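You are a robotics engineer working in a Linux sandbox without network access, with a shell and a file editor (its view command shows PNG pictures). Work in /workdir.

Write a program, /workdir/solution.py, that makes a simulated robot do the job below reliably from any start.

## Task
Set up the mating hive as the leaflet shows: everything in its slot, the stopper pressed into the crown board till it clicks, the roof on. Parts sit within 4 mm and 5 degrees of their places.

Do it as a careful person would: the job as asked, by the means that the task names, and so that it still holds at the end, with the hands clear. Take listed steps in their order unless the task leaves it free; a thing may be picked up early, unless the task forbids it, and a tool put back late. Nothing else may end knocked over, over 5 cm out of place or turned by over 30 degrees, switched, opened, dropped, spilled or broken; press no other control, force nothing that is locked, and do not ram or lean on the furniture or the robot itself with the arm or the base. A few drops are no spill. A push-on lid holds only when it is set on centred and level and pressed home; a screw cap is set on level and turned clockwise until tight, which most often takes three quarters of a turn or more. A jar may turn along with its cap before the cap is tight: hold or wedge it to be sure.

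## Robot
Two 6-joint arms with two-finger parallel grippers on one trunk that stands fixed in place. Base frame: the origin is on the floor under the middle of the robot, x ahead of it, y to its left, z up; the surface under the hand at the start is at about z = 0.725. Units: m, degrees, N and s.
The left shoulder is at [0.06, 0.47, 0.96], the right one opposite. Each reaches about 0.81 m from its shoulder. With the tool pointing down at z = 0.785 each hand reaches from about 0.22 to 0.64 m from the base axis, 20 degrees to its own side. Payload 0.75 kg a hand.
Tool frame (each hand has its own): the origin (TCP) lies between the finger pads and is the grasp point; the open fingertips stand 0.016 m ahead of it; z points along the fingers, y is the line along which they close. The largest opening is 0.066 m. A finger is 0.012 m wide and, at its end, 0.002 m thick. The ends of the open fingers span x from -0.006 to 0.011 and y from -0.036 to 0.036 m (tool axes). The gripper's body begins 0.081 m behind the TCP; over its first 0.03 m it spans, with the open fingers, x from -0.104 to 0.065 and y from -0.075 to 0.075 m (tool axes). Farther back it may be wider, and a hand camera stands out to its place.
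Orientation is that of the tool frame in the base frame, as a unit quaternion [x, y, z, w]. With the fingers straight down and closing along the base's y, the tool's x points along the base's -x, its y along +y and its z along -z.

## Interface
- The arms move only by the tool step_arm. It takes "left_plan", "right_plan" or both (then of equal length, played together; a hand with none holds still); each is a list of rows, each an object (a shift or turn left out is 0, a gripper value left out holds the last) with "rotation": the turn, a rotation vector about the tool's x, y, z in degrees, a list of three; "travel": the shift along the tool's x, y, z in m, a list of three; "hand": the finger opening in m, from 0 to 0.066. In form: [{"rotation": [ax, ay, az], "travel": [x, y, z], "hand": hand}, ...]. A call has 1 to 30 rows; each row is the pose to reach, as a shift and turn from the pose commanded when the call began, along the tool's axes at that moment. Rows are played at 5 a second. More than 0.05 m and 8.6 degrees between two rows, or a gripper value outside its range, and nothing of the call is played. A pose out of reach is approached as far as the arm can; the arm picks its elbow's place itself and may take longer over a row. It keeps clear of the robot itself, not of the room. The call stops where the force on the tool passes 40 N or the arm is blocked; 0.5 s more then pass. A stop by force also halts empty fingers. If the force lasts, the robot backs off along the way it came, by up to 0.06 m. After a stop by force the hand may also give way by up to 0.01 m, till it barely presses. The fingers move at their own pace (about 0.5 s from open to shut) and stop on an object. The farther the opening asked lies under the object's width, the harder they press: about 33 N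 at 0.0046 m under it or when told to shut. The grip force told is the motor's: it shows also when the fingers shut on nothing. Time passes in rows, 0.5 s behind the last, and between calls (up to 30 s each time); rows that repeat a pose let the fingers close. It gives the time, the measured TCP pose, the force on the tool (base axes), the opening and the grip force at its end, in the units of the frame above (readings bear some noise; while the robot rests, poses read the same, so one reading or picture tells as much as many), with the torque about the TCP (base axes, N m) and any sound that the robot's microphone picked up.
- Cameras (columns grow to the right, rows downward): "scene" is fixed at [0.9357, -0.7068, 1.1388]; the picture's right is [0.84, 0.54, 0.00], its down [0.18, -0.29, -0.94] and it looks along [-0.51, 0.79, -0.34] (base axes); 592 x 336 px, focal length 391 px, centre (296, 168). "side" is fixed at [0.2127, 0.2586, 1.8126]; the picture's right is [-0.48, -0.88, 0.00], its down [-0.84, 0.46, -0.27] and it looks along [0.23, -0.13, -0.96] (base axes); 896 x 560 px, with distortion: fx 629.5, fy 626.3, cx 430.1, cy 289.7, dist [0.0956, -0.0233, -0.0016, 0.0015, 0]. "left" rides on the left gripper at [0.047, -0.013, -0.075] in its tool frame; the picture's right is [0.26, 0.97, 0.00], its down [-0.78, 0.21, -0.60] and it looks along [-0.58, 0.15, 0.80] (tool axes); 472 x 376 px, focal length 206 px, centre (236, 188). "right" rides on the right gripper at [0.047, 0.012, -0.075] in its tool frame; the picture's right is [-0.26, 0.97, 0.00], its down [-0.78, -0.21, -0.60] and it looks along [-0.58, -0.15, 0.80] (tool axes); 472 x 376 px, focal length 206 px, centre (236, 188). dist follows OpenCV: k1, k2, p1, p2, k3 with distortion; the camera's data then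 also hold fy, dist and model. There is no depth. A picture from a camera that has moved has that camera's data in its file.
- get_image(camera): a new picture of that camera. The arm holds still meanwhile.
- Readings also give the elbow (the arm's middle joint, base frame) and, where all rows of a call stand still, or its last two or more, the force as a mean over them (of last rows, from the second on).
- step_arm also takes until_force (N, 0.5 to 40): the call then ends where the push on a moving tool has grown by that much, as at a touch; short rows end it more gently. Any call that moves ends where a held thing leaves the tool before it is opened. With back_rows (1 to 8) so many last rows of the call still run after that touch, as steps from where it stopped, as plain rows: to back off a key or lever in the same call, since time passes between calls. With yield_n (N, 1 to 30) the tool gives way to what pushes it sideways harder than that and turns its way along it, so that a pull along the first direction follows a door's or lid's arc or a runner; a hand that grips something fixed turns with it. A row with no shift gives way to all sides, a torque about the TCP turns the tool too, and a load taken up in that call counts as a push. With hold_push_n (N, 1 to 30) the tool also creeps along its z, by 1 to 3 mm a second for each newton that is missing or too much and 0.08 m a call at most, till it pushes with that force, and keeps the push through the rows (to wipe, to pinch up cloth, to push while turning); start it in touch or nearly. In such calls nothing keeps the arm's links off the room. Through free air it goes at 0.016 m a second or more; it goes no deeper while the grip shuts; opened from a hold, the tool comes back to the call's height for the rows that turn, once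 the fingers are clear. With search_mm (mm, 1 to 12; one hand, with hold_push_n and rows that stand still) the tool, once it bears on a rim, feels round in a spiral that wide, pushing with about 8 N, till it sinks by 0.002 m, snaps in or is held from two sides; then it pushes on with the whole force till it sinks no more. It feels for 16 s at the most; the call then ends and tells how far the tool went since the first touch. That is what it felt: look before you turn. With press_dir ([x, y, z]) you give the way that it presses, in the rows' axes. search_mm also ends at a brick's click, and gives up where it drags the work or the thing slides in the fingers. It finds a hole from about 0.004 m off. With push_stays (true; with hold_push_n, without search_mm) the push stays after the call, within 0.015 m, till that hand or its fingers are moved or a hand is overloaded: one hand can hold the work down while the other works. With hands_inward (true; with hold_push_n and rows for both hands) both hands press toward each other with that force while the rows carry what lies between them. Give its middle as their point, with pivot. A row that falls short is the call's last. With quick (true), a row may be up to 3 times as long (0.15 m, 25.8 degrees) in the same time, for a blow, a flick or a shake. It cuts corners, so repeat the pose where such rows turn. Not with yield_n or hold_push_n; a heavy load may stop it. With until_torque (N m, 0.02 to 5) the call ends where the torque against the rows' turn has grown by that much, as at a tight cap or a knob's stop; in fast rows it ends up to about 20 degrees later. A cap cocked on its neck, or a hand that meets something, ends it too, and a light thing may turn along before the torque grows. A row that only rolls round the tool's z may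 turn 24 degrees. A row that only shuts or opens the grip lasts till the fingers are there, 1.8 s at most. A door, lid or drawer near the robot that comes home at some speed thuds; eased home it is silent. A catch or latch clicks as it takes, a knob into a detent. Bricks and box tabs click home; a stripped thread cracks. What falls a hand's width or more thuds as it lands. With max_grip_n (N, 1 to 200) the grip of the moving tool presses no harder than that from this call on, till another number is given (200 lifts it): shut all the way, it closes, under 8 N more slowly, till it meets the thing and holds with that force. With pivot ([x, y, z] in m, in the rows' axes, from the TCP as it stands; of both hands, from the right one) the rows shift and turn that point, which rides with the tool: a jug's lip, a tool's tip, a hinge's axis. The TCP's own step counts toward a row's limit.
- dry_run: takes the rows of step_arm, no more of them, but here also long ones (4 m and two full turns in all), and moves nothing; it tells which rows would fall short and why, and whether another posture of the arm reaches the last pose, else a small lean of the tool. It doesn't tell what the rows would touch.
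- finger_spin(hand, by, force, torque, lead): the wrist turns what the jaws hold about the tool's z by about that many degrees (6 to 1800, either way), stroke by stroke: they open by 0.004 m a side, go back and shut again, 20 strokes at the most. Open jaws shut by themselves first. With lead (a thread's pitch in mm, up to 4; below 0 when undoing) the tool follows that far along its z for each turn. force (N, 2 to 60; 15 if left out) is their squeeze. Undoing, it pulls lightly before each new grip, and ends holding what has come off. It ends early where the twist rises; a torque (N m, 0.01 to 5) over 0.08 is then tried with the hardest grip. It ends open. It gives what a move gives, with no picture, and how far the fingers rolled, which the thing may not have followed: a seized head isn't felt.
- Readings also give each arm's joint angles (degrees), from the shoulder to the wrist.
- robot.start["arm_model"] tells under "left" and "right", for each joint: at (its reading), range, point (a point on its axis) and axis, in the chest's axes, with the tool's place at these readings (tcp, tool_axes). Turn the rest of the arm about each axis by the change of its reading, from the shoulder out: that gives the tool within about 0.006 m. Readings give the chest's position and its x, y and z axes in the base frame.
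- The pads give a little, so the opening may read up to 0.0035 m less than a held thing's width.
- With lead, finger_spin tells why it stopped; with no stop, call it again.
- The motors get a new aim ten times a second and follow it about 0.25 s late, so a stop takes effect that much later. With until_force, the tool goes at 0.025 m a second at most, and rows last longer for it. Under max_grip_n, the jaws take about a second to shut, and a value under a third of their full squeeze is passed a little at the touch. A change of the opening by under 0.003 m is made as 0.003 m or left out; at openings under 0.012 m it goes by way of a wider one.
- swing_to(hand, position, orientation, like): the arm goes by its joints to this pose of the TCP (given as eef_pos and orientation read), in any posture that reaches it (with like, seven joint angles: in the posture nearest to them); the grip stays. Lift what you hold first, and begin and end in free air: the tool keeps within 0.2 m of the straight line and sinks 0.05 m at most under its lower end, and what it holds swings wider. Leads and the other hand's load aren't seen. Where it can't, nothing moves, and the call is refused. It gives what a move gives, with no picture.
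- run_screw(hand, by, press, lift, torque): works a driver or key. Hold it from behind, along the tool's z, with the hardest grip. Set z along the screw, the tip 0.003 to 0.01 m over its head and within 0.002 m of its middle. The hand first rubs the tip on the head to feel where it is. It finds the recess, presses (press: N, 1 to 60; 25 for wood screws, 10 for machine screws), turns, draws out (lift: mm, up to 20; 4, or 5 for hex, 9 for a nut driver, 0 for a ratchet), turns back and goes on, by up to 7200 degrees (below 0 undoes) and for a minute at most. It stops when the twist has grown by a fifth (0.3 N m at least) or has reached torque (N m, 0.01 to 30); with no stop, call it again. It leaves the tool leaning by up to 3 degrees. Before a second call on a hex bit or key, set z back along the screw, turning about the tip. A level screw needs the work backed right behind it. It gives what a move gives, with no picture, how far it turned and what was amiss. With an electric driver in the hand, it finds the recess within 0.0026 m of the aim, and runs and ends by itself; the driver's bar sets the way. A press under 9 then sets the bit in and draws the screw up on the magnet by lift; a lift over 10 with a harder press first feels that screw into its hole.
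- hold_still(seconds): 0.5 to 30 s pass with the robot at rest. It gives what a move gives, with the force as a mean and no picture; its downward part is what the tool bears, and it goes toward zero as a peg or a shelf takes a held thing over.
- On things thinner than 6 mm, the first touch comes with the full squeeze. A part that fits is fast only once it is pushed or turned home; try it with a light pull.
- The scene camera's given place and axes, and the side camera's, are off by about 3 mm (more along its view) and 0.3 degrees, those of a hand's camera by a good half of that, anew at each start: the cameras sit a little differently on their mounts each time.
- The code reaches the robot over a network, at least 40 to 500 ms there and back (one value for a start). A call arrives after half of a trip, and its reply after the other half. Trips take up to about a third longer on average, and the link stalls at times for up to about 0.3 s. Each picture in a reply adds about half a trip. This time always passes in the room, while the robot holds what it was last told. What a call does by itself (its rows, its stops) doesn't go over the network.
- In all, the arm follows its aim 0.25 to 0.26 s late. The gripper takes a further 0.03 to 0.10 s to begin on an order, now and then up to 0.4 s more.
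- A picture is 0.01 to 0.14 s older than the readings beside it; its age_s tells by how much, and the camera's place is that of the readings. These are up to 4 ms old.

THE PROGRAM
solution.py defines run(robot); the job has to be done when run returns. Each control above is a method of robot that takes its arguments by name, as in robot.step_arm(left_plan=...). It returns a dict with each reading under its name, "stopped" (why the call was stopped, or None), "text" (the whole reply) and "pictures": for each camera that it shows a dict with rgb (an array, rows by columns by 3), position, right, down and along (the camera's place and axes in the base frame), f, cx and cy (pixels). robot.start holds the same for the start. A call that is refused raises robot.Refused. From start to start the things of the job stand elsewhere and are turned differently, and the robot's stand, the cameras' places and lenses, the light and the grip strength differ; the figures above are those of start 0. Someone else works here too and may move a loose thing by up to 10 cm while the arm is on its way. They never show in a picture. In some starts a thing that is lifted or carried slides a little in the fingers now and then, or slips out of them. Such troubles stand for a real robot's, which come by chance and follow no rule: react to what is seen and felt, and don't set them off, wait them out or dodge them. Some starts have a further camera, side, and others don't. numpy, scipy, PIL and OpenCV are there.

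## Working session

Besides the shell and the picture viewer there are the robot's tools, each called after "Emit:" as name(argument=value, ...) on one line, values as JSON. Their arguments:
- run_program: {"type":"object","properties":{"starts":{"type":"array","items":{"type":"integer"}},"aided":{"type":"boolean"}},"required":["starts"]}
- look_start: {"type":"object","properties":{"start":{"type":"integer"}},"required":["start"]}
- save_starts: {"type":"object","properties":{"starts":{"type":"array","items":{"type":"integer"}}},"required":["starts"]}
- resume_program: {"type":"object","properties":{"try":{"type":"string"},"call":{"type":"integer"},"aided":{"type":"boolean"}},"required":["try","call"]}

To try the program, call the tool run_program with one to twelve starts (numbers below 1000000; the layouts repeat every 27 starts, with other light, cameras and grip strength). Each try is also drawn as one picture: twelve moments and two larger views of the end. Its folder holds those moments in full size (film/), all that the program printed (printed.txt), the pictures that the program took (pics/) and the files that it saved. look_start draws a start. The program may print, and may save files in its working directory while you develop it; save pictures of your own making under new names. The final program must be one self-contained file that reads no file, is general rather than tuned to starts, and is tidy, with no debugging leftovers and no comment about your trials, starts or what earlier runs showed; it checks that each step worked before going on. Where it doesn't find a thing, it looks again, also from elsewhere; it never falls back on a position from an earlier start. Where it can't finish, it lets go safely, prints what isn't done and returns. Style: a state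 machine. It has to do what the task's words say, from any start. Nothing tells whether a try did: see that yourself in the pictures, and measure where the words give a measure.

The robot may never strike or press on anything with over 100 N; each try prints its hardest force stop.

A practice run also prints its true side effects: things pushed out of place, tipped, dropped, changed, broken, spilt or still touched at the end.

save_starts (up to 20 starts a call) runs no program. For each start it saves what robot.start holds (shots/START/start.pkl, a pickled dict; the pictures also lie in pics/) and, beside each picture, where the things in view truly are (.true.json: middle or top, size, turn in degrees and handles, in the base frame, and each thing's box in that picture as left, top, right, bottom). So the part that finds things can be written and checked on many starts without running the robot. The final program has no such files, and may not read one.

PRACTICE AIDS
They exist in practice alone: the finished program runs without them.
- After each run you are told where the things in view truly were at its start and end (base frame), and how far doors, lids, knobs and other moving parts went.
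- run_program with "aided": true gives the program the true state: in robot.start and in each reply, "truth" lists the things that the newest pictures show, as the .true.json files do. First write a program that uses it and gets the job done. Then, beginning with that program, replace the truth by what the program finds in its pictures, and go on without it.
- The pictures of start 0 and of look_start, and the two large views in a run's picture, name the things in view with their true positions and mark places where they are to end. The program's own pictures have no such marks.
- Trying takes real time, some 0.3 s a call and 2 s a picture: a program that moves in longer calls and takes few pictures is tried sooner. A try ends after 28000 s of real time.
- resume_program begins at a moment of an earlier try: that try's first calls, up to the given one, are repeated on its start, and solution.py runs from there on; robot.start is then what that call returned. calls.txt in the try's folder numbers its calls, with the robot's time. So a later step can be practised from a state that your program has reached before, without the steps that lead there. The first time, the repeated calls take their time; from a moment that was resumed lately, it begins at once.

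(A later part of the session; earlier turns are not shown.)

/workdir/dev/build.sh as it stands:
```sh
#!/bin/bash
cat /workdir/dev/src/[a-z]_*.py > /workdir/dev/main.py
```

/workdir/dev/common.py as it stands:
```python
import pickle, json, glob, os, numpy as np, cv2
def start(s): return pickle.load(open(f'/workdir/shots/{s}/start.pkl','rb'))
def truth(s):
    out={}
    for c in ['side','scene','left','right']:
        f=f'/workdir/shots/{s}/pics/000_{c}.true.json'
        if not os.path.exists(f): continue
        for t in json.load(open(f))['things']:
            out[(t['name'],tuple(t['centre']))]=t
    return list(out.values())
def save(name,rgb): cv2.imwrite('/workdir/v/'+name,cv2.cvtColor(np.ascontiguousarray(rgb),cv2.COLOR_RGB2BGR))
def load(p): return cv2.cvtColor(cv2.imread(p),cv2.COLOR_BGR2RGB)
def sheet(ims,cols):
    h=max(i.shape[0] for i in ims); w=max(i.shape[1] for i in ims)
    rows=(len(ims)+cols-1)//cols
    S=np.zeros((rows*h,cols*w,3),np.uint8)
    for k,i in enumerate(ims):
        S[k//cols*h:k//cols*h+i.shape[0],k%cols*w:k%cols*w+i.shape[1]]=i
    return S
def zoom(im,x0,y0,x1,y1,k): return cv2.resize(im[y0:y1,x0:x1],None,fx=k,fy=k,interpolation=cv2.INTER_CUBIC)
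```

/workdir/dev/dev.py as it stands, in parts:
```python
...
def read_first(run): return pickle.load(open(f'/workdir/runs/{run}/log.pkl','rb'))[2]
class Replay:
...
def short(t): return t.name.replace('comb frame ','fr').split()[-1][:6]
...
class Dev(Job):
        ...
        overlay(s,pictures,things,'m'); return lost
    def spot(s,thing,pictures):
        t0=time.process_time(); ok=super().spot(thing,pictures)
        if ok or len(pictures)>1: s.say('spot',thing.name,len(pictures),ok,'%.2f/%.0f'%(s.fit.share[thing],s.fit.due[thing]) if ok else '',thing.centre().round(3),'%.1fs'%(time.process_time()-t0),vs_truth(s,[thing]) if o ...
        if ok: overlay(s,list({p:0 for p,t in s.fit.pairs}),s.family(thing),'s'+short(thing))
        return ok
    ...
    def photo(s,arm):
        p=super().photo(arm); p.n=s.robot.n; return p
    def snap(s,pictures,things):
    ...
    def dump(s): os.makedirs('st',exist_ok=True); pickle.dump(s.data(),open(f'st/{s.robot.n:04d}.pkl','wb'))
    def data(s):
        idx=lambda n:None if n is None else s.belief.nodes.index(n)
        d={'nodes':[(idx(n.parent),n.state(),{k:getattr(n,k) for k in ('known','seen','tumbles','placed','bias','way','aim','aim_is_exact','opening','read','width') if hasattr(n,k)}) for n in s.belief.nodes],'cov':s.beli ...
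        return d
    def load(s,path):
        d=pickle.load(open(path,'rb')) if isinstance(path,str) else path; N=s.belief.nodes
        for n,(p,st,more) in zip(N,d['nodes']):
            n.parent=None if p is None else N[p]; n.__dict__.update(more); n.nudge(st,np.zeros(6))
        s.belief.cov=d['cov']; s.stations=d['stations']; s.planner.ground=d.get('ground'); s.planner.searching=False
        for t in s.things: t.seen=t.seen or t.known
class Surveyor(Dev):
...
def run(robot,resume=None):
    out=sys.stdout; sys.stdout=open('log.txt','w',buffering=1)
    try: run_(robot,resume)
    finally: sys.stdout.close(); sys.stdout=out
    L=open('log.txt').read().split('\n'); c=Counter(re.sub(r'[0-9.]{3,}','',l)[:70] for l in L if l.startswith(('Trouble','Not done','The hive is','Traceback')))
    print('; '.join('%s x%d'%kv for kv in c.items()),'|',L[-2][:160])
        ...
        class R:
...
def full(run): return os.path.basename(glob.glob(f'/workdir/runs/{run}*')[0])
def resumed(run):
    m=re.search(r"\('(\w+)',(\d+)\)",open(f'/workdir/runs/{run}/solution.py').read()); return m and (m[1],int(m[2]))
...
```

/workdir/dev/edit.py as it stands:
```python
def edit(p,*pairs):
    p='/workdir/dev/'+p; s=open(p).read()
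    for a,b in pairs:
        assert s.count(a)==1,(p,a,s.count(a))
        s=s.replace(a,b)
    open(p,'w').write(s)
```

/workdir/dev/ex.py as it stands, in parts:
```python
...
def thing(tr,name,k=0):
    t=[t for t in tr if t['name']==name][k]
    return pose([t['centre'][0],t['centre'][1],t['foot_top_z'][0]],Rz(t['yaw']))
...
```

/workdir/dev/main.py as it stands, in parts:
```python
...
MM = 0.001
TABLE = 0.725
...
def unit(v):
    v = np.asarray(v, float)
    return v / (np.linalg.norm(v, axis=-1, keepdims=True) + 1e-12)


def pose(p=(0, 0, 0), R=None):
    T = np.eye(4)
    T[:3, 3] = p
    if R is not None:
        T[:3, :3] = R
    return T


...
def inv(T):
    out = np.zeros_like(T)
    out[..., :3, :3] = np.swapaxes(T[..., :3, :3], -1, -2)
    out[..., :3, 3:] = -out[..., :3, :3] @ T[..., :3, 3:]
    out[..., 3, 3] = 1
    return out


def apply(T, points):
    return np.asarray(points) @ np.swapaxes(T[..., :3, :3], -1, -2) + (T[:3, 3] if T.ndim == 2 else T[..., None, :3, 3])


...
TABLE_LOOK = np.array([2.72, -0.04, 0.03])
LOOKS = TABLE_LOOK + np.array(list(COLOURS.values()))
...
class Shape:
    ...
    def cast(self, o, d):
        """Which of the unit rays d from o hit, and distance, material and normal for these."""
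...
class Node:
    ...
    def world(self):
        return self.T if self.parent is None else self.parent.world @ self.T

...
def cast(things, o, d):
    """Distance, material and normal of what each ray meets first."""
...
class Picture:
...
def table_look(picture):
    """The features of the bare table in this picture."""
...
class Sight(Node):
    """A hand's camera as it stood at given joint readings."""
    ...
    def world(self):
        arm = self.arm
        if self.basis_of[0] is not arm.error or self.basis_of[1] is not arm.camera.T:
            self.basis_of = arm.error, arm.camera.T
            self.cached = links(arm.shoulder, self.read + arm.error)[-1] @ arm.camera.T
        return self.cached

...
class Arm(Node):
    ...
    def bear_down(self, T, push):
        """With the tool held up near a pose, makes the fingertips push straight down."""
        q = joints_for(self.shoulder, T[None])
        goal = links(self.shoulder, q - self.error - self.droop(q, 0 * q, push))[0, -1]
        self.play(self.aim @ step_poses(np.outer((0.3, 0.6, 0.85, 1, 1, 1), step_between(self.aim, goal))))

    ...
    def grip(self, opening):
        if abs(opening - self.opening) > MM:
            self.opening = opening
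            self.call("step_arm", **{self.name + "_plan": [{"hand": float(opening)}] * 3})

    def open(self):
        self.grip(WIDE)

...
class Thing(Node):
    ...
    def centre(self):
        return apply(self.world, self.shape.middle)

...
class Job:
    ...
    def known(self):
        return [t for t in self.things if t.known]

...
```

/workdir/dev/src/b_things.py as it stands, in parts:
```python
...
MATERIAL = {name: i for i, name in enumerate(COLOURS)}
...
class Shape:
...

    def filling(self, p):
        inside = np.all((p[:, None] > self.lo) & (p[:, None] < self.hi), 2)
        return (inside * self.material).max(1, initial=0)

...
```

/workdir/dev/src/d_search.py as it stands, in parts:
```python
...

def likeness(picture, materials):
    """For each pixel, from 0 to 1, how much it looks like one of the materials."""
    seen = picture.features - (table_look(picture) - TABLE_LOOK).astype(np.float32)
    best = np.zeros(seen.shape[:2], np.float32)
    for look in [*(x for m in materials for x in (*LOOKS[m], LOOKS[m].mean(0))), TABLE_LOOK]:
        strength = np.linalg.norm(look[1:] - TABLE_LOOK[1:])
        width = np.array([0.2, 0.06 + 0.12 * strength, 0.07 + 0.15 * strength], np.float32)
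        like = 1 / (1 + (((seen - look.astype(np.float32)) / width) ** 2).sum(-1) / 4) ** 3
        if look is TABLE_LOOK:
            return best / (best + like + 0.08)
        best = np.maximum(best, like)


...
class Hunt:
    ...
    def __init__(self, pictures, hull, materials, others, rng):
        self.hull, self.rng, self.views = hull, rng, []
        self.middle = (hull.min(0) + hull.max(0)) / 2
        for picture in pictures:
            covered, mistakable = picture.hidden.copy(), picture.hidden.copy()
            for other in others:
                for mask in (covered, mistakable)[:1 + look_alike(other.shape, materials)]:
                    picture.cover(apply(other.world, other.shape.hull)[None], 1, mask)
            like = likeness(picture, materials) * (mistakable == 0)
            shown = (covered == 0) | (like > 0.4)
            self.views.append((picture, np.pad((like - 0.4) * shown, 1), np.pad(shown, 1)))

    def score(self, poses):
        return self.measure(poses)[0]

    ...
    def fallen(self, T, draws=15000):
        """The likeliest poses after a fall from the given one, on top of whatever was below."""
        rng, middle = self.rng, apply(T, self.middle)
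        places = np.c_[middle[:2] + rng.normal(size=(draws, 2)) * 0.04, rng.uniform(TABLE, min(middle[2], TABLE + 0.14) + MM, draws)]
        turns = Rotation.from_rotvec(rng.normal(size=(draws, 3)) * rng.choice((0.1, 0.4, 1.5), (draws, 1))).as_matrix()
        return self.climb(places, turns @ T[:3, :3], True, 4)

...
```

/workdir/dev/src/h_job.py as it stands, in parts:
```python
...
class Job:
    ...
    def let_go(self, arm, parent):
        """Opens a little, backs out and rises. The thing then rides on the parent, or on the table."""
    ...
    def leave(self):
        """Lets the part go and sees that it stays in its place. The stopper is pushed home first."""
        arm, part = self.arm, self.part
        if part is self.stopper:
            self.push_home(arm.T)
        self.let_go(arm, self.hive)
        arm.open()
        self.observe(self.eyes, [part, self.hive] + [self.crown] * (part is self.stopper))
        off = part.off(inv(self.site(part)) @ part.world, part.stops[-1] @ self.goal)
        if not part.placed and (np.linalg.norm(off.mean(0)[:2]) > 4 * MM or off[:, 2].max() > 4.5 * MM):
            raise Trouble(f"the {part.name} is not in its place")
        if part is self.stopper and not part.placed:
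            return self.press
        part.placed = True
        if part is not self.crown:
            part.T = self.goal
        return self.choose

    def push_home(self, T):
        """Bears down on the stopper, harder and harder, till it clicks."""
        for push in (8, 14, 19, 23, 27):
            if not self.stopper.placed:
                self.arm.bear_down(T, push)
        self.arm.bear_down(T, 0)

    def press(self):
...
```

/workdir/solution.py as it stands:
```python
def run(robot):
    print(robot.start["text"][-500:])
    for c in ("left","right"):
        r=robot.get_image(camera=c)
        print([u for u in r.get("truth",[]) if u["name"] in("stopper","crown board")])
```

```bash
cd /workdir/runs; for r in 028_start7 028_start8 028_start2 028_start4 030_start11 030_start10 034*; do echo $r; grep -A3 -B1 "heard: snap" $r/log.txt | cut -c1-190 | head -6; done
```

```text
028_start7
 661  1137s match rl stoppe 0.46/54 hive 0.62/544 board 0.65/335 | off [-0.1 -0.5  2.5] [ 0.9 -0.2 -0.1]  0.8s stoppe[-0.  1.  0.] y+47 t1/0 hive[ 1.  1. -0.] y+1 t0/0
   [667] heard: snap
Taking the hive roof
 669  1153s take left hive roof tilt 10 q [ -36.   19.  124.   12.   44. -134.] w 20.0
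 671  1158s match l roof 0.78/215  0.1s roof[-4. -1. -0.] y+1 t0/0
028_start8
 557  1203s match lr stoppe 0.48/39 hive 0.62/520 board 0.62/279 | off [1.4 0.1 2.7] [ 1.2 -0.1  0.1]  0.8s stoppe[-0. -5.  1.] y-69 t1/0 hive[ 1. -4.  0.] y+0 t0/0
   [563] heard: snap
Taking the hive roof
 565  1221s take left hive roof tilt 20 q [-21.  11. 143.  29.  39.  39.] w 20.0
 569  1231s match l roof 0.63/272  0.2s roof[ 6. -3. -0.] y-0 t0/0
028_start2
 598  1307s match lr stoppe 0.35/37 hive 0.56/444 board 0.53/311 | off [-0.8  0.7  1.9] [-0.5 -0.   0.3]  0.8s stoppe[ 1.  1. -0.] y-14 t0/0 hive[-0. -0.  0.] y+1 t0/0
   [603] heard: snap
Taking the hive roof
 605  1324s take left hive roof tilt 10 q [-22.   9. 143.  15.  35.  46.] w 20.0
 608  1331s match l roof 0.72/215  0.1s roof[-2. -1. -0.] y+0 t0/0
028_start4
 481   988s match rl stoppe 0.48/33 hive 0.62/473 board 0.62/295 | off [-0.1  0.   1.8] [-0.2  0.1 -0.1]  0.9s stoppe[-2.  5. -0.] y+41 t0/0 hive[-2.  5.  0.] y+1 t0/0
   [486] heard: snap
Taking the hive roof
 488  1004s take left hive roof tilt 0 q [ -24.   11.  137.    0.   32. -107.] w 20.0
 490  1009s match l roof 0.74/245  0.2s roof[-9.  4. -0.] y+1 t0/0
030_start11
 599  1171s match rl stoppe 0.36/25 hive 0.54/440 board 0.44/241 | off [-0.1 -1.   1.6] [ 0.1 -0.7 -0.3]  0.6s stoppe[-5.  4. -0.] y+17 t1/1 hive[-6.  3.  0.] y-0 t0/0
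   [602] heard: snap
 610  1189s match rl stoppe 0.50/58 hive 0.50/511 board 0.45/294 | off [-0.3 -0.5  1.2] [ 0.1  0.4 -0.2]  1.0s stoppe[-6.  4.  1.] y+18 t0/0 hive[-6.  3.  0.] y-0 t0/0
Taking the hive roof
 610  1189s take left hive roof tilt 20 q [-13.  24. 117. -31.  41. 108.] w 20.0
030_start10
 612  1149s match rl stoppe 0.27/33 hive 0.62/307 board 0.51/270 | off [-1.   0.4  3.1] [0.8 0.2 0.1]  0.8s stoppe[ 9.  1. -2.] y-45 t1/1 hive[ 8. -1.  0.] y-0 t0/0
   [615] heard: snap
 623  1165s match rl stoppe 0.46/42 hive 0.57/528 board 0.62/328 | off [-0.2  2.4 -1.1] [ 0.8 -0.2  0.3]  1.0s stoppe[ 9. -1. -1.] y-45 t1/0 hive[ 8. -0.  0.] y-0 t0/0
Taking the hive roof
 623  1165s take left hive roof tilt 0 q [ -19.   17.  127.    0.   36. -126.] w 20.0
034_start7
 528   917s match rl stoppe 0.58/11 hive 0.61/347 board 0.55/178 | off [-0.8 -0.7  3.8] [-0.6  0.3 -0. ]  0.8s stoppe[-2.  1. -0.] y-48 t1/3 hive[-3.  1. -0.] y+0 t0/0
   [531] heard: snap
 539   934s match rl stoppe 0.52/22 hive 0.63/465 board 0.60/284 | off [1.1 0.3 1.8] [-0.6  0.3 -0.2]  1.0s stoppe[-3.  1.  2.] y-47 t1/0 hive[-4.  0. -0.] y+0 t0/0
 539   934s END placed ['slide', 'exclud', 'feeder', 'fr1', 'fr2', 'fr3', 'fr4', 'board', 'stoppe'] real 82s
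```

```bash
cd /workdir/runs; for r in 01[3-9]* 02[0-5]* 028* 030*; do if [ -f $r/log.txt ]; then n=$(grep -c -i "left the\|leaves\|slipped\|thud" $r/log.txt); if [ $n -gt 0 ]; then echo "== $r"; grep -B2 -i "left the\|leaves\|slipped\|thud" $r/log.txt | cut -c1-170 | head -6; fi; fi; done 2>/dev/null | head -90
```

```text
== 028_start2
 455  1014s    width 17.3
 458  1019s match l board 0.63/162  0.2s board[-1.  1. -1.] y+1 t0/0
   [460] stopped in row 7 (left hand): the held thing left the tool; the commanded pose is now the measured one
Trouble: the left arm was stopped: stopped in row 7 (left hand): the held thing left the tool; the commanded pose is now the measured one
== 030_start11
 125   341s    lower True [-0.2  0.2 -0.4] miss 0.3 F [1.5 0.2 2.2]
 126   342s    width 51.2
   [128] stopped in row 9 (right hand): the held thing left the tool; the commanded pose is now the measured one
Trouble: the right arm was stopped: stopped in row 9 (right hand): the held thing left the tool; the commanded pose is now the measured one
```

```bash
cd /workdir/dev; python3 - <<'E'
from edit import edit
edit('src/h_job.py',
('''            self.push_home(arm.T)
        self.let_go(arm, self.hive)''','''            self.push_home(arm.T)
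            arm.grip(0.04)
        self.let_go(arm, self.hive)'''),
('''        """Bears down on the stopper, harder and harder, till it clicks."""''','''        """Bears down on the stopper, harder and harder, till it clicks. Some push stays, so as not to draw it out again."""'''),
('''        self.arm.bear_down(T, 0)
''','''        self.arm.bear_down(self.arm.T, 9)
'''))
E
./build.sh; cat calls.py; head -50 ../runs/035_start7/log.txt | cut -c1-200; ls ../runs/035_start7/pics | head -40 | tr '\n' ' '
```

```text
# calls.py RUN n0 n1 [names]
from dev import *
def stream(run):
    f=open(f'/workdir/runs/{full(run)}/log.pkl','rb')
    while True:
        try: yield pickle.load(f)
        except EOFError: return
if __name__=='__main__':
    R=resumed(full(sys.argv[1])); n=(R[1] if R else 0)-1; n0,n1=map(int,sys.argv[2:4]); names=sys.argv[4:]
    for name,a,r in stream(sys.argv[1]):
        if isinstance(r,str): print('   refused',r); continue
        n+=1
        if n>n1: break
        if n<n0: continue
        tr=[(u['name'][:8],u['centre'],u['yaw'],u['tilt']) for u in r.get('truth') or () if any(x in u['name'] for x in names)]
        if name=='get_image': print(n,'pic',a['camera'],tr); continue
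        side='left' if 'left_plan' in a or a.get('hand')=='left' else 'right'; plan=a.get(side+'_plan',[{}])
        print(n,'%.1f'%r['clock'],name[:5],side[0],len(plan),(np.array(plan[-1].get('travel',[0,0,0]))*1000).round(0),np.round(plan[-1].get('rotation',[0,0,0]),0),plan[-1].get('hand',''),'->',r[side+'_eef_pos'],'F',r[side+'_ft_force'],'w',r[side+'_width'],r[side+'_grasp_force'],tr,(r['stopped'] or '')[:60])
 247     0s ALL hive[-1.  1. -0.] y+0 t0/0 roof[-1. -0. -0.] y+1 t0/0 holder[1. 1. 0.] y+1 t0/0 board[-2. -1.  0.] y+1 t0/0 feeder[-1.  0.  1.] y+0 t0/0 holder[ 1. -2.  0.] y+1 t0/0 slide[-2.  1.  0.]
Taking the comb frame 2
 247     0s take right comb frame 2 tilt 10 q [  37.   29.   96.   -4.   46. -155.] w 18.0
 251   480s match r hive 0.52/288 holder 0.59/291 holder 0.82/136 fr1 0.67/65 fr2 0.77/239 fr3 0.71/85 fr4 0.54/190  1.1s hive[-3.  0. -0.] y+0 t0/0 holder[ 1. -1.  0.] y+1 t0/0
 254   485s match r fr2 0.62/154 holder 0.57/244  0.4s fr2[0. 2. 1.] y+1 t2/0 holder[ 1. -1.  0.] y+1 t0/0
 257   491s    lower True [-0.2 -0.9 -0.4] miss 1.0 F [-0.3 -0.6  1. ]
 258   493s    width 17.3
 261   498s match r fr2 0.50/91  0.1s fr2[0. 1. 1.] y+0 t1/1
 267   514s DROPPED [([0.416, 0.008, 0.793], -6.0, 0), ([0.38, 0.031, 0.876], 84.0, 61)]
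Trouble: dropped
 272   528s match r hive 0.50/497 leafle 0.64/90 holder 0.79/216 board 0.28/120 stoppe 0.81/11  1.5s hive[-2. -0. -0.] y+0 t0/0 roof[-1. -0. -0.] y+1 t0/0
 275   539s match l hive 0.54/662 leafle 0.87/49 holder 0.64/101 holder 0.53/78 fr3 0.68/128 fr4 0.69/59  0.9s hive[-1. -1. -0.] y+0 t0/0 roof[-1. -0. -0.] y+1 t0/0
 275   539s spot comb frame 2 2 False  [ 0.32 -0.64  0.73] 4.8s 
 277   550s match l hive 0.60/574 roof 0.27/27 holder 0.57/56 board 0.56/8 holder 0.76/44 fr3 0.76/170 fr4 0.71/112  0.7s hive[ 0. -3. -0.] y-0 t0/0 roof[-0. -3. -0.] y+0 t0/0
 277   550s spot comb frame 2 3 False  [ 0.2  -0.57  0.78] 6.4s 
 279   563s match r hive 0.55/569 leafle 0.53/95 holder 0.56/55 board 0.57/68 LOST ['hive roof'] 1.4s hive[-0. -3. -0.] y+0 t0/0 roof[-0. -3. -0.] y+0 t0/0
 279   563s spot comb frame 2 4 False  [ 0.2  -0.58  0.79] 6.3s 
 282   579s match l hive 0.57/300 leafle 0.36/129 holder 0.73/56 board 0.74/207  0.6s hive[-0. -3. -0.] y-0 t0/0
 284   584s match l hive 0.68/302 leafle 0.79/110 holder 0.64/66 board 0.73/204 holder 0.82/14 stoppe 0.81/23 fr3 0.68/102 fr4 0.60/48  1.0s hive[-1. -2. -0.] y+0 t0/0
 286   590s match l hive 0.77/147 leafle 0.57/83 board 0.72/131  0.5s hive[-1. -1. -0.] y+0 t0/0
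 286   590s spot hive roof 1 True 0.71/185 [0.33 0.3  0.76] 0.6s roof[-3. -2. -0.] y+1 t0/0
 288   596s match l hive 0.59/164 roof 0.64/148 leafle 0.58/76 holder 0.24/7 board 0.72/173 holder 0.53/15 stoppe 0.70/23 fr3 0.60/55 fr4 0.43/25  1.1s hive[-1. -1. -0.] y-0 t0/0 roof[-2. -2. -0.] y+1
 290   601s match l hive 0.51/198 roof 0.47/75 leafle 0.85/79 holder 0.49/15 board 0.73/177 stoppe 0.78/29 fr3 0.69/55 LOST ['slide holder', 'comb frame 4'] 2.2s hive[ 1. -1. -0.] y-0 t0/0 roof[ 1. -1
 293   612s match r hive 0.43/279 roof 0.00/4 leafle 0.30/151 holder 0.47/241 board 0.24/8 stoppe 0.67/24 fr3 0.62/73  0.7s hive[-0. -2. -0.] y-0 t0/0 roof[ 1. -2. -0.] y+0 t0/0
 295   616s match r hive 0.48/276 roof 0.46/35 leafle 0.39/94 holder 0.48/258 board 0.57/79 stoppe 0.54/30 fr3 0.63/58  1.0s hive[-0. -1. -0.] y-0 t0/0 roof[ 0. -3. -0.] y+0 t0/0
 297   621s match r hive 0.64/124 holder 0.49/141 stoppe 0.32/9 fr3 0.43/61  0.6s hive[-0. -1. -0.] y-0 t0/0 roof[ 1. -3. -0.] y+0 t0/0
 299   626s match r hive 0.49/127 roof 0.49/54 leafle 0.47/78 holder 0.48/182 board 0.43/31 stoppe 0.10/9 fr3 0.49/92  1.0s hive[ 0. -1. -0.] y-1 t0/0 roof[ 1. -5. -0.] y+0 t0/0
 301   631s match r hive 0.44/152 leafle 0.83/53 holder 0.48/216 board 0.58/60 stoppe 0.70/24 fr3 0.32/124 LOST ['hive roof'] 1.8s hive[ 0. -1. -0.] y-1 t0/0 roof[ 0. -5. -0.] y+0 t0/0
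 302   638s spot hive roof 10 True 0.64/410 [0.33 0.3  0.76] 2.5s roof[-2. -2. -0.] y+1 t0/0
 302   638s spot slide holder 10 True 0.71/221 [ 0.31 -0.25  0.74] 3.1s holder[ 1. -1.  0.] y+0 t0/0
 302   638s spot comb frame 2 10 False  [ 0.83 -0.47  0.77] 10.6s 
 302   638s spot comb frame 4 10 True 0.64/249 [ 0.47 -0.28  0.78] 2.4s fr4[ 0. -2.  3.] y+0 t1/0
 304   662s match r   0.1s hive[ 1. -1. -0.] y-1 t0/0 roof[-2. -2. -0.] y+1 t0/0
 306   669s match r leafle 0.24/12 holder 0.66/19  0.2s hive[ 0. -1. -0.] y-1 t0/0 roof[-2. -2. -0.] y+1 t0/0
 306   669s spot comb frame 2 2 False  [ 0.8  -0.47  0.79] 7.6s 
 308   679s match r holder 0.35/7  0.1s hive[ 0. -1. -0.] y-1 t0/0 roof[-2. -2. -0.] y+1 t0/0
 308   679s spot comb frame 2 3 False  [ 0.8  -0.48  0.8 ] 9.3s 
 310   692s match r   0.1s hive[ 0. -1. -0.] y-1 t0/0 roof[-2. -2. -0.] y+1 t0/0
 310   692s spot comb frame 2 4 False  [ 0.8  -0.49  0.8 ] 9.4s 
 312   708s match l hive 0.68/585 roof 0.65/19 leafle 0.94/66 holder 0.64/41 holder 0.79/55 stoppe 0.73/38 fr3 0.42/13  0.7s hive[-1. -2. -0.] y-0 t0/0 roof[-2. -3. -0.] y+1 t0/0
 314   713s match l hive 0.68/194 leafle 0.51/218 holder 0.60/30 fr3 0.47/20  0.5s hive[ 2. -2. -0.] y-1 t0/0 roof[-1. -3. -0.] y+1 t0/0
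 316   717s match l leafle 0.84/47 board 0.73/162  0.3s hive[ 2. -4. -0.] y-0 t0/0 roof[-2. -3. -0.] y+1 t0/0
 318   722s match l roof 0.40/72 board 0.66/144  0.3s hive[ 2. -4. -0.] y-0 t0/0 roof[-0. -1. -0.] y+1 t0/0
 322   736s match r hive 0.56/514 roof 0.66/84 leafle 0.92/68 holder 0.46/44  0.7s hive[ 1. -1. -0.] y-0 t0/0 roof[ 2. -4. -0.] y+1 t0/0
 324   741s match r hive 0.66/224 leafle 0.38/99 board 0.48/44 stoppe 0.61/29  0.6s hive[-0. -2. -0.] y-1 t0/0 roof[ 1. -4. -0.] y+0 t0/0
 326   746s match r holder 0.59/38 stoppe 0.71/46  0.3s hive[-0. -2. -0.] y-1 t0/0 roof[ 1. -4. -0.] y+0 t0/0
 328   750s match r   0.1s hive[-0. -2. -0.] y-1 t0/0 roof[ 1. -4. -0.] y+0 t0/0
 329   755s spot comb frame 2 8 False  [ 0.39 -0.63  0.78] 9.8s 
 331   768s match r   0.1s hive[-0. -2. -0.] y-1 t0/0 roof[ 1. -4. -0.] y+0 t0/0
 333   772s match r   0.1s hive[-0. -2. -0.] y-1 t0/0 roof[ 1. -4. -0.] y+0 t0/0
286_left.json 286_left.png 290_right.json 290_right.png 293_right.json 293_right.png 301_right.json 301_right.png 305_right.json 305_right.png 313_right.json 313_right.png 316_left.json 316_left.png 319_left.json 319_left.png 321_right.json 321_right.png 324_left.json 324_left.png 327_left.json 327_left.png 329_left.json 329_left.png 331_left.json 331_left.png 333_left.json 333_left.png 337_right.json 337_right.png 339_right.json 339_right.png 341_right.json 341_right.png 343_right.json 343_right.png 345_right.json 345_right.png 349_right.json 349_right.png 
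```

```bash
cd /workdir/runs/035_start7/pics; python3 - <<'E'
import cv2,numpy as np
f=['301_right','305_right','313_right','316_left','319_left','321_right']
f=['313_right','316_left','319_left','321_right','324_left','327_left']
ims=[cv2.imread(x+'.png') for x in f]
cv2.imwrite('/workdir/v/a.png',np.vstack([np.hstack(ims[:3]),np.hstack(ims[3:])]))
E
```

```text
(no output)
```

View /workdir/v/a.png

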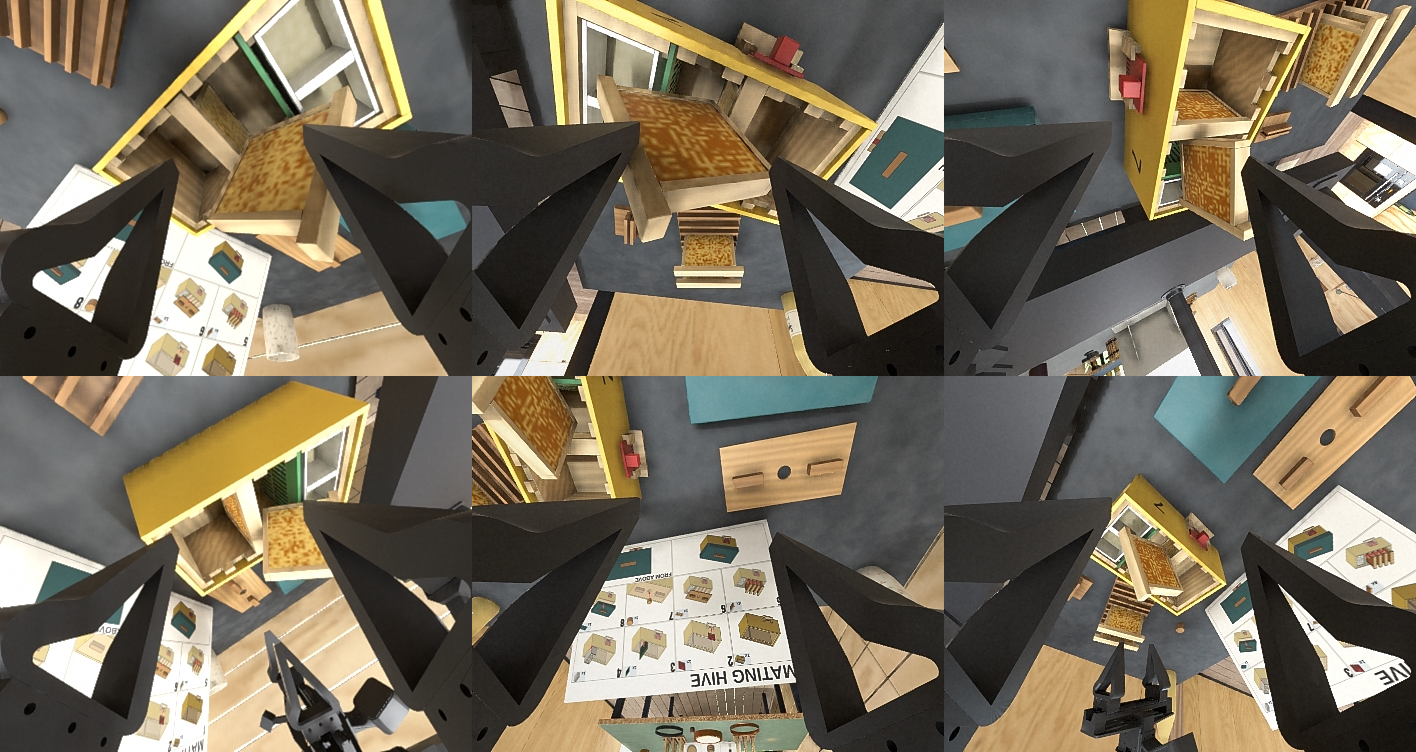

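```bash
cd /workdir/dev; mkdir -p cases; python3 - <<'E'
from edit import edit
edit('dev.py',
('''        t0=time.process_time(); ok=super().spot(thing,pictures)
''','''        if thing.tumbles and len(pictures)>1: s.case(thing,pictures)
        t0=time.process_time(); ok=super().spot(thing,pictures,*more)
'''),
('''    def spot(s,thing,pictures):
''','''    def case(s,thing,pictures):
        os.makedirs('cases',exist_ok=True)
        P=[(dict(rgb=p.rgb,f=p.f[0],cx=p.centre[0]+.5,cy=p.centre[1]+.5),s.arms.index(p.camera.arm),p.camera.read,p.hidden,p.truth) for p in pictures]
        pickle.dump((s.data(),s.things.index(thing),P),open('cases/%04d_%s.pkl'%(s.robot.n,short(thing)),'wb'))
    def spot(s,thing,pictures,*more):
'''),
('p.n=s.robot.n; return p','p.n=s.robot.n; p.truth=s.robot.truth; return p'))
E
cat > hs.py <<'E'
# hs.py RUN maxcall : replay and keep the search cases
from dev import *
name=full(sys.argv[1]); d=f'/tmp/hs_{name}'; os.system(f'rm -rf {d}; mkdir -p {d}'); os.chdir(d)
src=open(f'/workdir/runs/{name}/solution.py').read()
import dev
if 'drop.make' in src:
    import drop; exec(re.search(r'drop.make\(.*\)',src)[0])
r=Replay(name); job=dev.Dev(r); R=resumed(name)
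if R: job.load(f'/workdir/runs/{R[0]}/st/{R[1]:04d}.pkl'); r.n=R[1]
call=job.call
def c(*a,**k):
    if r.n>int(sys.argv[2]): raise SystemExit('enough')
    return call(*a,**k)
for a in job.arms: a.call=c
try: job.run()
except SystemExit as e: print(e)
for f in glob.glob('cases/*'): os.system(f'cp {f} /workdir/dev/cases/{name}_{os.path.basename(f)}')
E
(python3 hs.py 035 302 > /tmp/h1.txt 2>&1 &  python3 hs.py 031 300 > /tmp/h2.txt 2>&1; python3 hs.py 034 520 > /tmp/h3.txt 2>&1; wait); grep -h "spot\|diverg\|enough\|Error" /tmp/h[123].txt | cut -c1-150; ls cases; ls ../runs | tail -22 | tr '\n' ' '
```

```text
 275   539s spot comb frame 2 2 False  [ 0.32 -0.64  0.73] 5.8s 
 277   550s spot comb frame 2 3 False  [ 0.2  -0.57  0.78] 7.5s 
 279   563s spot comb frame 2 4 False  [ 0.2  -0.58  0.79] 7.4s 
 286   590s spot hive roof 1 True 0.71/185 [0.33 0.3  0.76] 0.6s roof[-3. -2. -0.] y+1 t0/0
 302   638s spot hive roof 10 True 0.64/410 [0.33 0.3  0.76] 2.3s roof[-2. -2. -0.] y+1 t0/0
 302   638s spot slide holder 10 True 0.71/221 [ 0.31 -0.25  0.74] 3.0s holder[ 1. -1.  0.] y+0 t0/0
 302   638s spot comb frame 2 10 False  [ 0.83 -0.47  0.77] 11.1s 
 302   638s spot comb frame 4 10 True 0.64/249 [ 0.47 -0.28  0.78] 2.4s fr4[ 0. -2.  3.] y+0 t1/0
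enough
diverged at 17: get_image ['camera'] vs step_arm ['right_plan']
 497   861s spot stopper 2 True 0.70/72 [ 0.56 -0.45  0.74] 1.8s stoppe[-0. -3.  0.] y-7 t85/84
enough
034_start7_0497_stoppe.pkl
035_start7_0275_fr2.pkl
035_start7_0277_fr2.pkl
035_start7_0279_fr2.pkl
035_start7_0302_fr2.pkl
027_start42 027_start43 027_start44 027_start45 027_start46 028_start2 028_start4 028_start7 028_start8 029_start7 030_start10 030_start11 030_start5 031_start7 032_start7 033_start7 034_start7 035_start7 036_start54 036_start59 037_start54 038_start54 
```

```bash
cd /workdir/dev; cat world.py | head -50; cat > rum.py <<'E'
from dev import *
def load_case(path):
    d,k,P=pickle.load(open(path,'rb'))
    class R:
        start=read_first('028_start7'); n=0; clock=0; truth=[]
        class Refused(Exception): pass
    job=Dev(R()); job.load(d); pics=[]
    for data,a,read,hidden,truth in P:
        S=Sight(job.arms[a]); S.read=read; p=Picture(data,S); p.hidden=hidden; p.truth=truth; pics.append(p)
    thing=job.things[k]; c=[u for p in pics for u in p.truth or () if thing.name.startswith(u['name'])]
    c=[u for u in c if all(np.linalg.norm(u['centre']-t.centre())>0.017 for t in job.known() if t.shape is thing.shape and t is not thing)]
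    R.truth=c
    return job,thing,pics,c[0] if c else None
E
cat > t2.py <<'E'
from rum import *
job,thing,pics,u=load_case(sys.argv[1]); print(u,thing.centre())
others=[t for t in job.known() if t is not thing]
def alike(seen,looks,shade):
    strength=np.linalg.norm(looks[...,1:]-TABLE_LOOK[1:],axis=-1,keepdims=True)
    off=(seen-looks)/(np.array([0.2,0.06,0.07])+np.array([0,0.12,0.15])*strength)
    off[...,0]*=np.where(off[...,0]<0,shade,1)
    return 1/(1+(off**2).sum(-1)/4)**3
rows=[]
for p in pics[:4]:
    seen=cv2.resize(p.features-(table_look(p)-TABLE_LOOK).astype(np.float32),None,fx=.5,fy=.5,interpolation=cv2.INTER_AREA)
    v,uu=np.indices(seen.shape[:2]); C=p.camera.world
    rays=unit(np.c_[(np.c_[uu.ravel(),v.ravel()]*2+.5-p.centre)/p.f,np.ones(v.size)])@C[:3,:3].T
    t0=time.time(); far,mat,nor=cast(others,C[:3,3],rays); print(time.time()-t0)
    mat=mat.reshape(v.shape)
    def like(m,shade): return np.max([alike(seen,l,shade) for l in (LOOKS[m,0],LOOKS[m,1],LOOKS[m].mean(-2))],0)
    bg=like(mat,.5); L={m:like(m,.7) for m in thing.shape.materials}; anyl=np.max(list(L.values()),0)
    ims=[cv2.resize(p.rgb,seen.shape[1::-1]),np.dstack([bg*255]*3)]
    for m in L:
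        x=np.log((.75*L[m]+.2*anyl+.05)/(bg+.05))/3
        ims.append(np.dstack([np.clip(-x,0,1)*255,np.clip(x,0,1)*255,p.hidden[::2,::2]*120]))
    rows.append(np.hstack(ims))
cv2.imwrite('/workdir/v/a.png',cv2.resize(np.vstack(rows).astype(np.uint8)[...,::-1],None,fx=1.4,fy=1.4))
E
python3 t2.py cases/035_start7_0279_fr2.pkl
```

```text
import sys; sys.path.insert(0,'/workdir/dev')
from scipy.spatial import ConvexHull
from main import *
from common import truth, start, save, sheet
import time
np.set_printoptions(precision=2,suppress=True,linewidth=200)
NAMES={'mating hive':HIVE,'fondant feeder':FEEDER,'comb frame':FRAME,'queen excluder':EXCLUDER,'crown board':CROWN,'hive roof':ROOF,'stopper':STOPPER,'slide holder':HOLDER,'frame holder':RACK,'entrance slide':SLIDE,'leaflet':LEAFLET}
def true_pose(t):
    R=rz(t['yaw'])
    if t['name']=='entrance slide':
        if abs(t['tilt']-64)<2: return pose([*t['centre'][:2],TABLE])@R@shift(0,22,0)@rx(64)
        return pose(t['centre'])@R@rx(t['tilt'])@shift(0,7.3,-28)
    if t['name']=='leaflet': return pose([*t['centre'][:2],TABLE])@R@shift(0,-96,0)@rx(-28)
    T=pose([*t['centre'][:2],t['foot_top_z'][0]])@R
    return T@shift(0,11,0) if t['name']=='mating hive' else T
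class FakeRobot:
    def __init__(s,k): s.start=start(k)
def layout(k):
    tr={}
    for kk in (k+27,k):
        if kk<40:
            for t in truth(kk):
                if t['name'] in NAMES and not any(np.linalg.norm(np.subtract(t['centre'],u['centre']))<.015 for u in tr.get(t['name'],[])): tr.setdefault(t['name'],[]).append(t)
    return tr
def true_world(k):
    B=Belief(); r=FakeRobot(k); arms=[Arm(s,r,B,None) for s in('left','right')]
    hive=make_hive(); parts=make_parts(); things=[hive,*parts,Thing('frame holder',RACK),Thing('slide holder',HOLDER),Thing('leaflet',LEAFLET)]
    tr=layout(k)
    for t in things:
        n=t.name if not t.name.startswith('comb') else 'comb frame'
        if tr.get(n): t.T=true_pose(tr[n].pop(0)); t.known=True
    P=Planner(arms,hive,things,np.random.default_rng(0)); P.searching=False; P.ground=np.vstack([apply(t.world,t.shape.hull)[:,:2] for t in things if t.known]); return P,parts
def topmap(P,extra=(),k=430):
    im=np.full((int(.75*k),int(1.3*k),3),60,np.uint8)
    def px(p): return np.stack([(.65-p[...,1])*k,(.85-p[...,0])*k],-1).astype(np.int32)
    col={'mating':(230,200,60),'entran':(255,60,60),'queen ':(60,200,90),'fondan':(240,240,240),'comb f':(250,230,180),'crown ':(200,160,110),'stoppe':(255,160,60),'hive r':(60,150,160),'frame ':(130,90,60),'slide ':(170,120,80),'leafle':(200,200,200)}
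    for t in sorted([t for t in P.things if t.known],key=lambda t:t.centre()[2]):
        for c in t.boxes().corners(): cv2.fillConvexPoly(im,cv2.convexHull(px(c)),col[t.name[:6]])
    for B in extra:
        for c in B.corners(): cv2.polylines(im,[cv2.convexHull(px(c))],True,(255,0,255),1)
    for a in P.arms: cv2.circle(im,tuple(map(int,px(a.shoulder))),int(.58*k),(100,100,255),1)
    return im
{'name': 'comb frame', 'centre': [0.38, 0.031, 0.876], 'size': [0.018, 0.118, 0.088], 'yaw': 84.0, 'tilt': 61, 'foot_top_z': [0.803, 0.949]} [ 0.2  -0.57  0.78]
0.06885790824890137
0.06492352485656738
0.05730152130126953
0.05734372138977051
```

View /workdir/v/a.png

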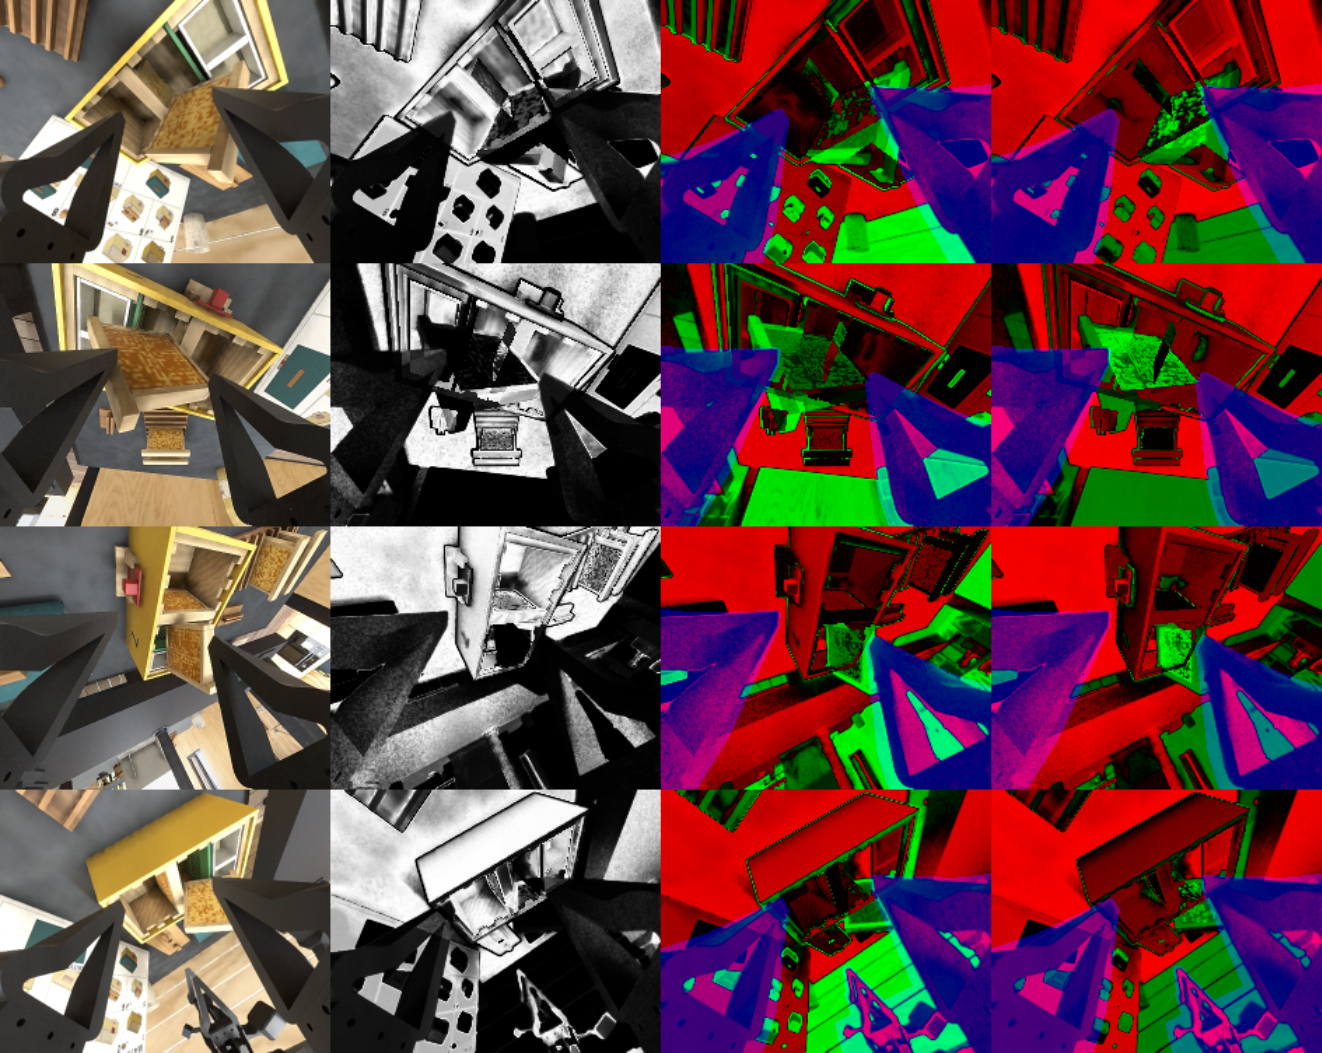

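```bash
cd /workdir/dev; cp -r src /tmp/src_0730; python3 - <<'E'
from edit import edit
edit('src/d_search.py',
('''def likeness(picture, materials):
    """For each pixel, from 0 to 1, how much it looks like one of the materials."""
    seen = picture.features - (table_look(picture) - TABLE_LOOK).astype(np.float32)
    best = np.zeros(seen.shape[:2], np.float32)
    for look in [*(x for m in materials for x in (*LOOKS[m], LOOKS[m].mean(0))), TABLE_LOOK]:
        strength = np.linalg.norm(look[1:] - TABLE_LOOK[1:])
        width = np.array([0.2, 0.06 + 0.12 * strength, 0.07 + 0.15 * strength], np.float32)
        like = 1 / (1 + (((seen - look.astype(np.float32)) / width) ** 2).sum(-1) / 4) ** 3
        if look is TABLE_LOOK:
            return best / (best + like + 0.08)
        best = np.maximum(best, like)
''','''def balanced(picture):
    """The features of a picture without its own brightness and colour cast."""
    return picture.features - (table_look(picture) - TABLE_LOOK).astype(np.float32)


def likeness(seen, material, shade=1.0):
    """For each pixel, from 0 to 1, how much it looks like a material. Being darker counts by the share shade."""
    best = 0
    for look in np.float32([LOOKS[material, 0], LOOKS[material, 1], LOOKS[material].mean(-2)]):
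        strength = np.linalg.norm(look[..., 1:] - TABLE_LOOK[1:], axis=-1, keepdims=True)
        off = (seen - look) / np.float32((0.2, 0.06, 0.07) + strength * (0, 0.12, 0.15))
        off[..., 0] *= np.where(off[..., 0] < 0, shade, 1)
        best = np.maximum(best, 1 / (1 + (off * off).sum(-1) / 4) ** 3)
    return best
'''),
('''            like = likeness(picture, materials) * (mistakable == 0)
''','''            seen = balanced(picture)
            like = np.max([likeness(seen, m) for m in materials], 0)
            like = like / (like + likeness(seen, MATERIAL["table"]) + 0.08) * (mistakable == 0)
'''))
E
cat >> src/d_search.py <<'E'


class Rummage(Hunt):
    """Finds poses of a thing that may lie on or in others: its faces explain the pictures better than these do."""

    def __init__(self, pictures, shape, others, ground, rng):
        self.hull, self.middle, self.rng, self.views = shape.hull, shape.middle, rng, []
        materials = sorted(shape.materials)
        self.points, self.normals, stuff = shape.skin()
        self.layer = np.searchsorted(materials, stuff)
        for picture in pictures:
            seen = cv2.resize(balanced(picture), picture.size // 2, interpolation=cv2.INTER_AREA)
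            rows, columns = np.indices(seen.shape[:2])
            eye, R = picture.camera.world[:3, 3], picture.camera.world[:3, :3]
            rays = unit(np.c_[(np.c_[columns.ravel(), rows.ravel()] * 2 + 0.5 - picture.centre) / picture.f, np.ones(rows.size)]) @ R.T
            depth, expected, _ = (x.reshape(*rows.shape, *x.shape[1:]) for x in cast(others, eye, rays))
            foot = (eye + rays * (TABLE - eye[2]) / np.minimum(rays[:, 2:], -MM))[:, :2].reshape(*rows.shape, 2)
            unknown = np.isinf(depth) & ((foot < ground[0]) | (foot > ground[1])).any(2) | (expected == MATERIAL["paper"])
            like = np.array([likeness(seen, m, 0.7) for m in materials])
            odds = np.log((0.75 * like + 0.2 * like.max(0) + 0.05) / (likeness(seen, expected, 0.5) + 0.05)) / 3
            odds = np.where(unknown, np.minimum(odds, (like - 0.7) / 3), odds)
            depth[picture.hidden[::2, ::2] > 0] = 0
            self.views.append((picture, np.pad(odds, ((0, 0), (1, 1), (1, 1))), np.pad(depth, 1)))

    def fill(self, T):
        odds, showing = self.measure(T[None])
        return 0.4 + odds[0] / (showing[0] + 0.1)

    def measure(self, poses):
        some = slice(None, 40 if len(poses) > 5000 else 160)
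        points, normals, layer = np.float32(self.points[some]), np.float32(self.normals[some]), self.layer[some]
        total = np.zeros((2, len(poses)))
        for picture, odds, depth in self.views:
            local = np.float32(inv(picture.camera.world) @ poses)
            at = apply(local, points)
            far = np.sqrt((at * at).sum(2))
            facing = np.maximum(-(at * (normals @ np.swapaxes(local[:, :3, :3], 1, 2))).sum(2) / far, 0)
            uv = at[..., :2] / np.maximum(at[..., 2:], MM) * np.float32(picture.f / 2) + np.float32(picture.centre / 2 + 1.25)
            u, v = np.moveaxis(np.clip(uv, 0, picture.size // 2 + 1).astype(int), -1, 0)
            showing = 4 * facing * (far < depth[v, u] + 0.004)
            total += (showing * odds[layer, v, u]).mean(1), showing.mean(1)
        return total
E
python3 - <<'E'
from edit import edit
edit('src/b_things.py',
('''    def filling(self, p):''','''    def skin(self, count=300):
        """Points spread evenly over the outside, with their normals and materials."""
        spots, size = np.outer(np.arange(count), (0.8567, 0.7339, 0.6287, 0.5386)) % 1, self.high - self.low
        side = np.searchsorted(np.cumsum(np.tile(1 / size, 2)), spots[:, 3] * 2 * (1 / size).sum())
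        found = []
        for spot, way in zip(self.low + size * spots[:, :3], np.vstack([np.eye(3), -np.eye(3)])[side]):
            _, (far,), (stuff,), (normal,) = self.cast(spot + way, -way[None])
            if far < 2 and stuff in self.materials:
                found.append((spot + way * (1 - far), normal, stuff))
        return map(np.array, zip(*found))

    def filling(self, p):'''))
E
./build.sh; cat > t3.py <<'E'
from rum import *
for path in sys.argv[1:]:
    job,thing,pics,u=load_case(path); print(path,u and (u['centre'],u['yaw'],u['tilt']),thing.centre())
    others=[t for t in job.known() if t is not thing]; g=job.planner.ground
    t0=time.time(); H=Rummage(pics,thing.shape,others,np.array([g.min(0)-.03,g.max(0)+.03]),job.rng); t1=time.time()
    W=thing.world
    if '035' in path: W=pose((.4,.01,.89))
    G=H.fallen(W); t2=time.time(); G2=H.best(thing.rests); t3=time.time(); print('%.1f %.1f %.1f'%(t1-t0,t2-t1,t3-t2))
    for T in G+G2: print(((apply(T,thing.shape.middle)-u['centre'])*1000).round(0),'tilt %.0f'%math.degrees(math.acos(np.clip(T[2,2],-1,1))),'score %.2f fill %.2f'%(H.score(T[None])[0],H.fill(T)))
E
python3 t3.py cases/*
```

```text
cases/034_start7_0497_stoppe.pkl ([0.555, -0.45, 0.737], -167.0, 84) [ 0.55 -0.43  0.79]
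0.3 0.6 0.3
[-0. -2.  0.] tilt 86 score 0.92 fill 0.82
[-1. -1. -1.] tilt 0 score 0.89 fill 0.82
cases/035_start7_0275_fr2.pkl ([0.38, 0.031, 0.876], 84.0, 61) [0.4  0.01 0.93]
0.3 0.6 0.3
[ 3.  3. -5.] tilt 109 score 0.68 fill 0.69
[-1.  9.  2.] tilt 88 score 0.66 fill 0.71
[  9. -22. -16.] tilt 51 score 0.61 fill 0.77
[-15. -36. -26.] tilt 61 score 0.58 fill 0.81
[  64.  133. -107.] tilt 0 score 0.63 fill 0.95
[  78.  155. -142.] tilt 90 score 0.59 fill 0.97
[ -34. -237. -142.] tilt 90 score 0.48 fill 0.83
[ -40. -233. -142.] tilt 90 score 0.45 fill 0.79
cases/035_start7_0277_fr2.pkl ([0.38, 0.031, 0.876], 84.0, 61) [ 0.32 -0.64  0.73]
0.4 0.8 0.5
[-10. -32. -26.] tilt 56 score 1.16 fill 0.86
[-16. -20. -34.] tilt 124 score 1.07 fill 0.81
[ 4. -9. -2.] tilt 86 score 0.95 fill 0.71
[  7. -15.  -8.] tilt 85 score 0.87 fill 0.66
[  56.  135. -107.] tilt 0 score 0.51 fill 0.79
[ -17. -197. -142.] tilt 90 score 0.44 fill 0.88
[ -29. -193. -142.] tilt 90 score 0.41 fill 0.90
[ -33.  -31. -107.] tilt 0 score 0.31 fill 0.68
cases/035_start7_0279_fr2.pkl ([0.38, 0.031, 0.876], 84.0, 61) [ 0.2  -0.57  0.78]
0.4 1.0 0.7
[ 5. -3. -5.] tilt 115 score 1.20 fill 0.75
[ 1. -7.  3.] tilt 41 score 1.15 fill 0.76
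[-14. -31. -47.] tilt 123 score 0.91 fill 0.74
[-25. -38. -68.] tilt 119 score 0.76 fill 0.81
[   2.  218. -107.] tilt 0 score 0.68 fill 0.84
[  -1.  194. -107.] tilt 0 score 0.65 fill 0.89
[  62.  135. -107.] tilt 0 score 0.61 fill 0.73
[ -34.  247. -107.] tilt 0 score 0.58 fill 0.82
cases/035_start7_0302_fr2.pkl ([0.381, 0.031, 0.876], 84.0, 58) [ 0.2  -0.58  0.79]
1.1 2.5 1.5
[ 0. -5.  0.] tilt 120 score 3.61 fill 0.76
[-4. -3.  0.] tilt 54 score 3.50 fill 0.75
[  98. -309. -107.] tilt 0 score 1.31 fill 0.70
[  93. -299. -107.] tilt 0 score 0.74 fill 0.61
[ -18.  -63. -107.] tilt 0 score 0.68 fill 0.70
[  10.  -66. -107.] tilt 0 score 0.65 fill 0.69
```

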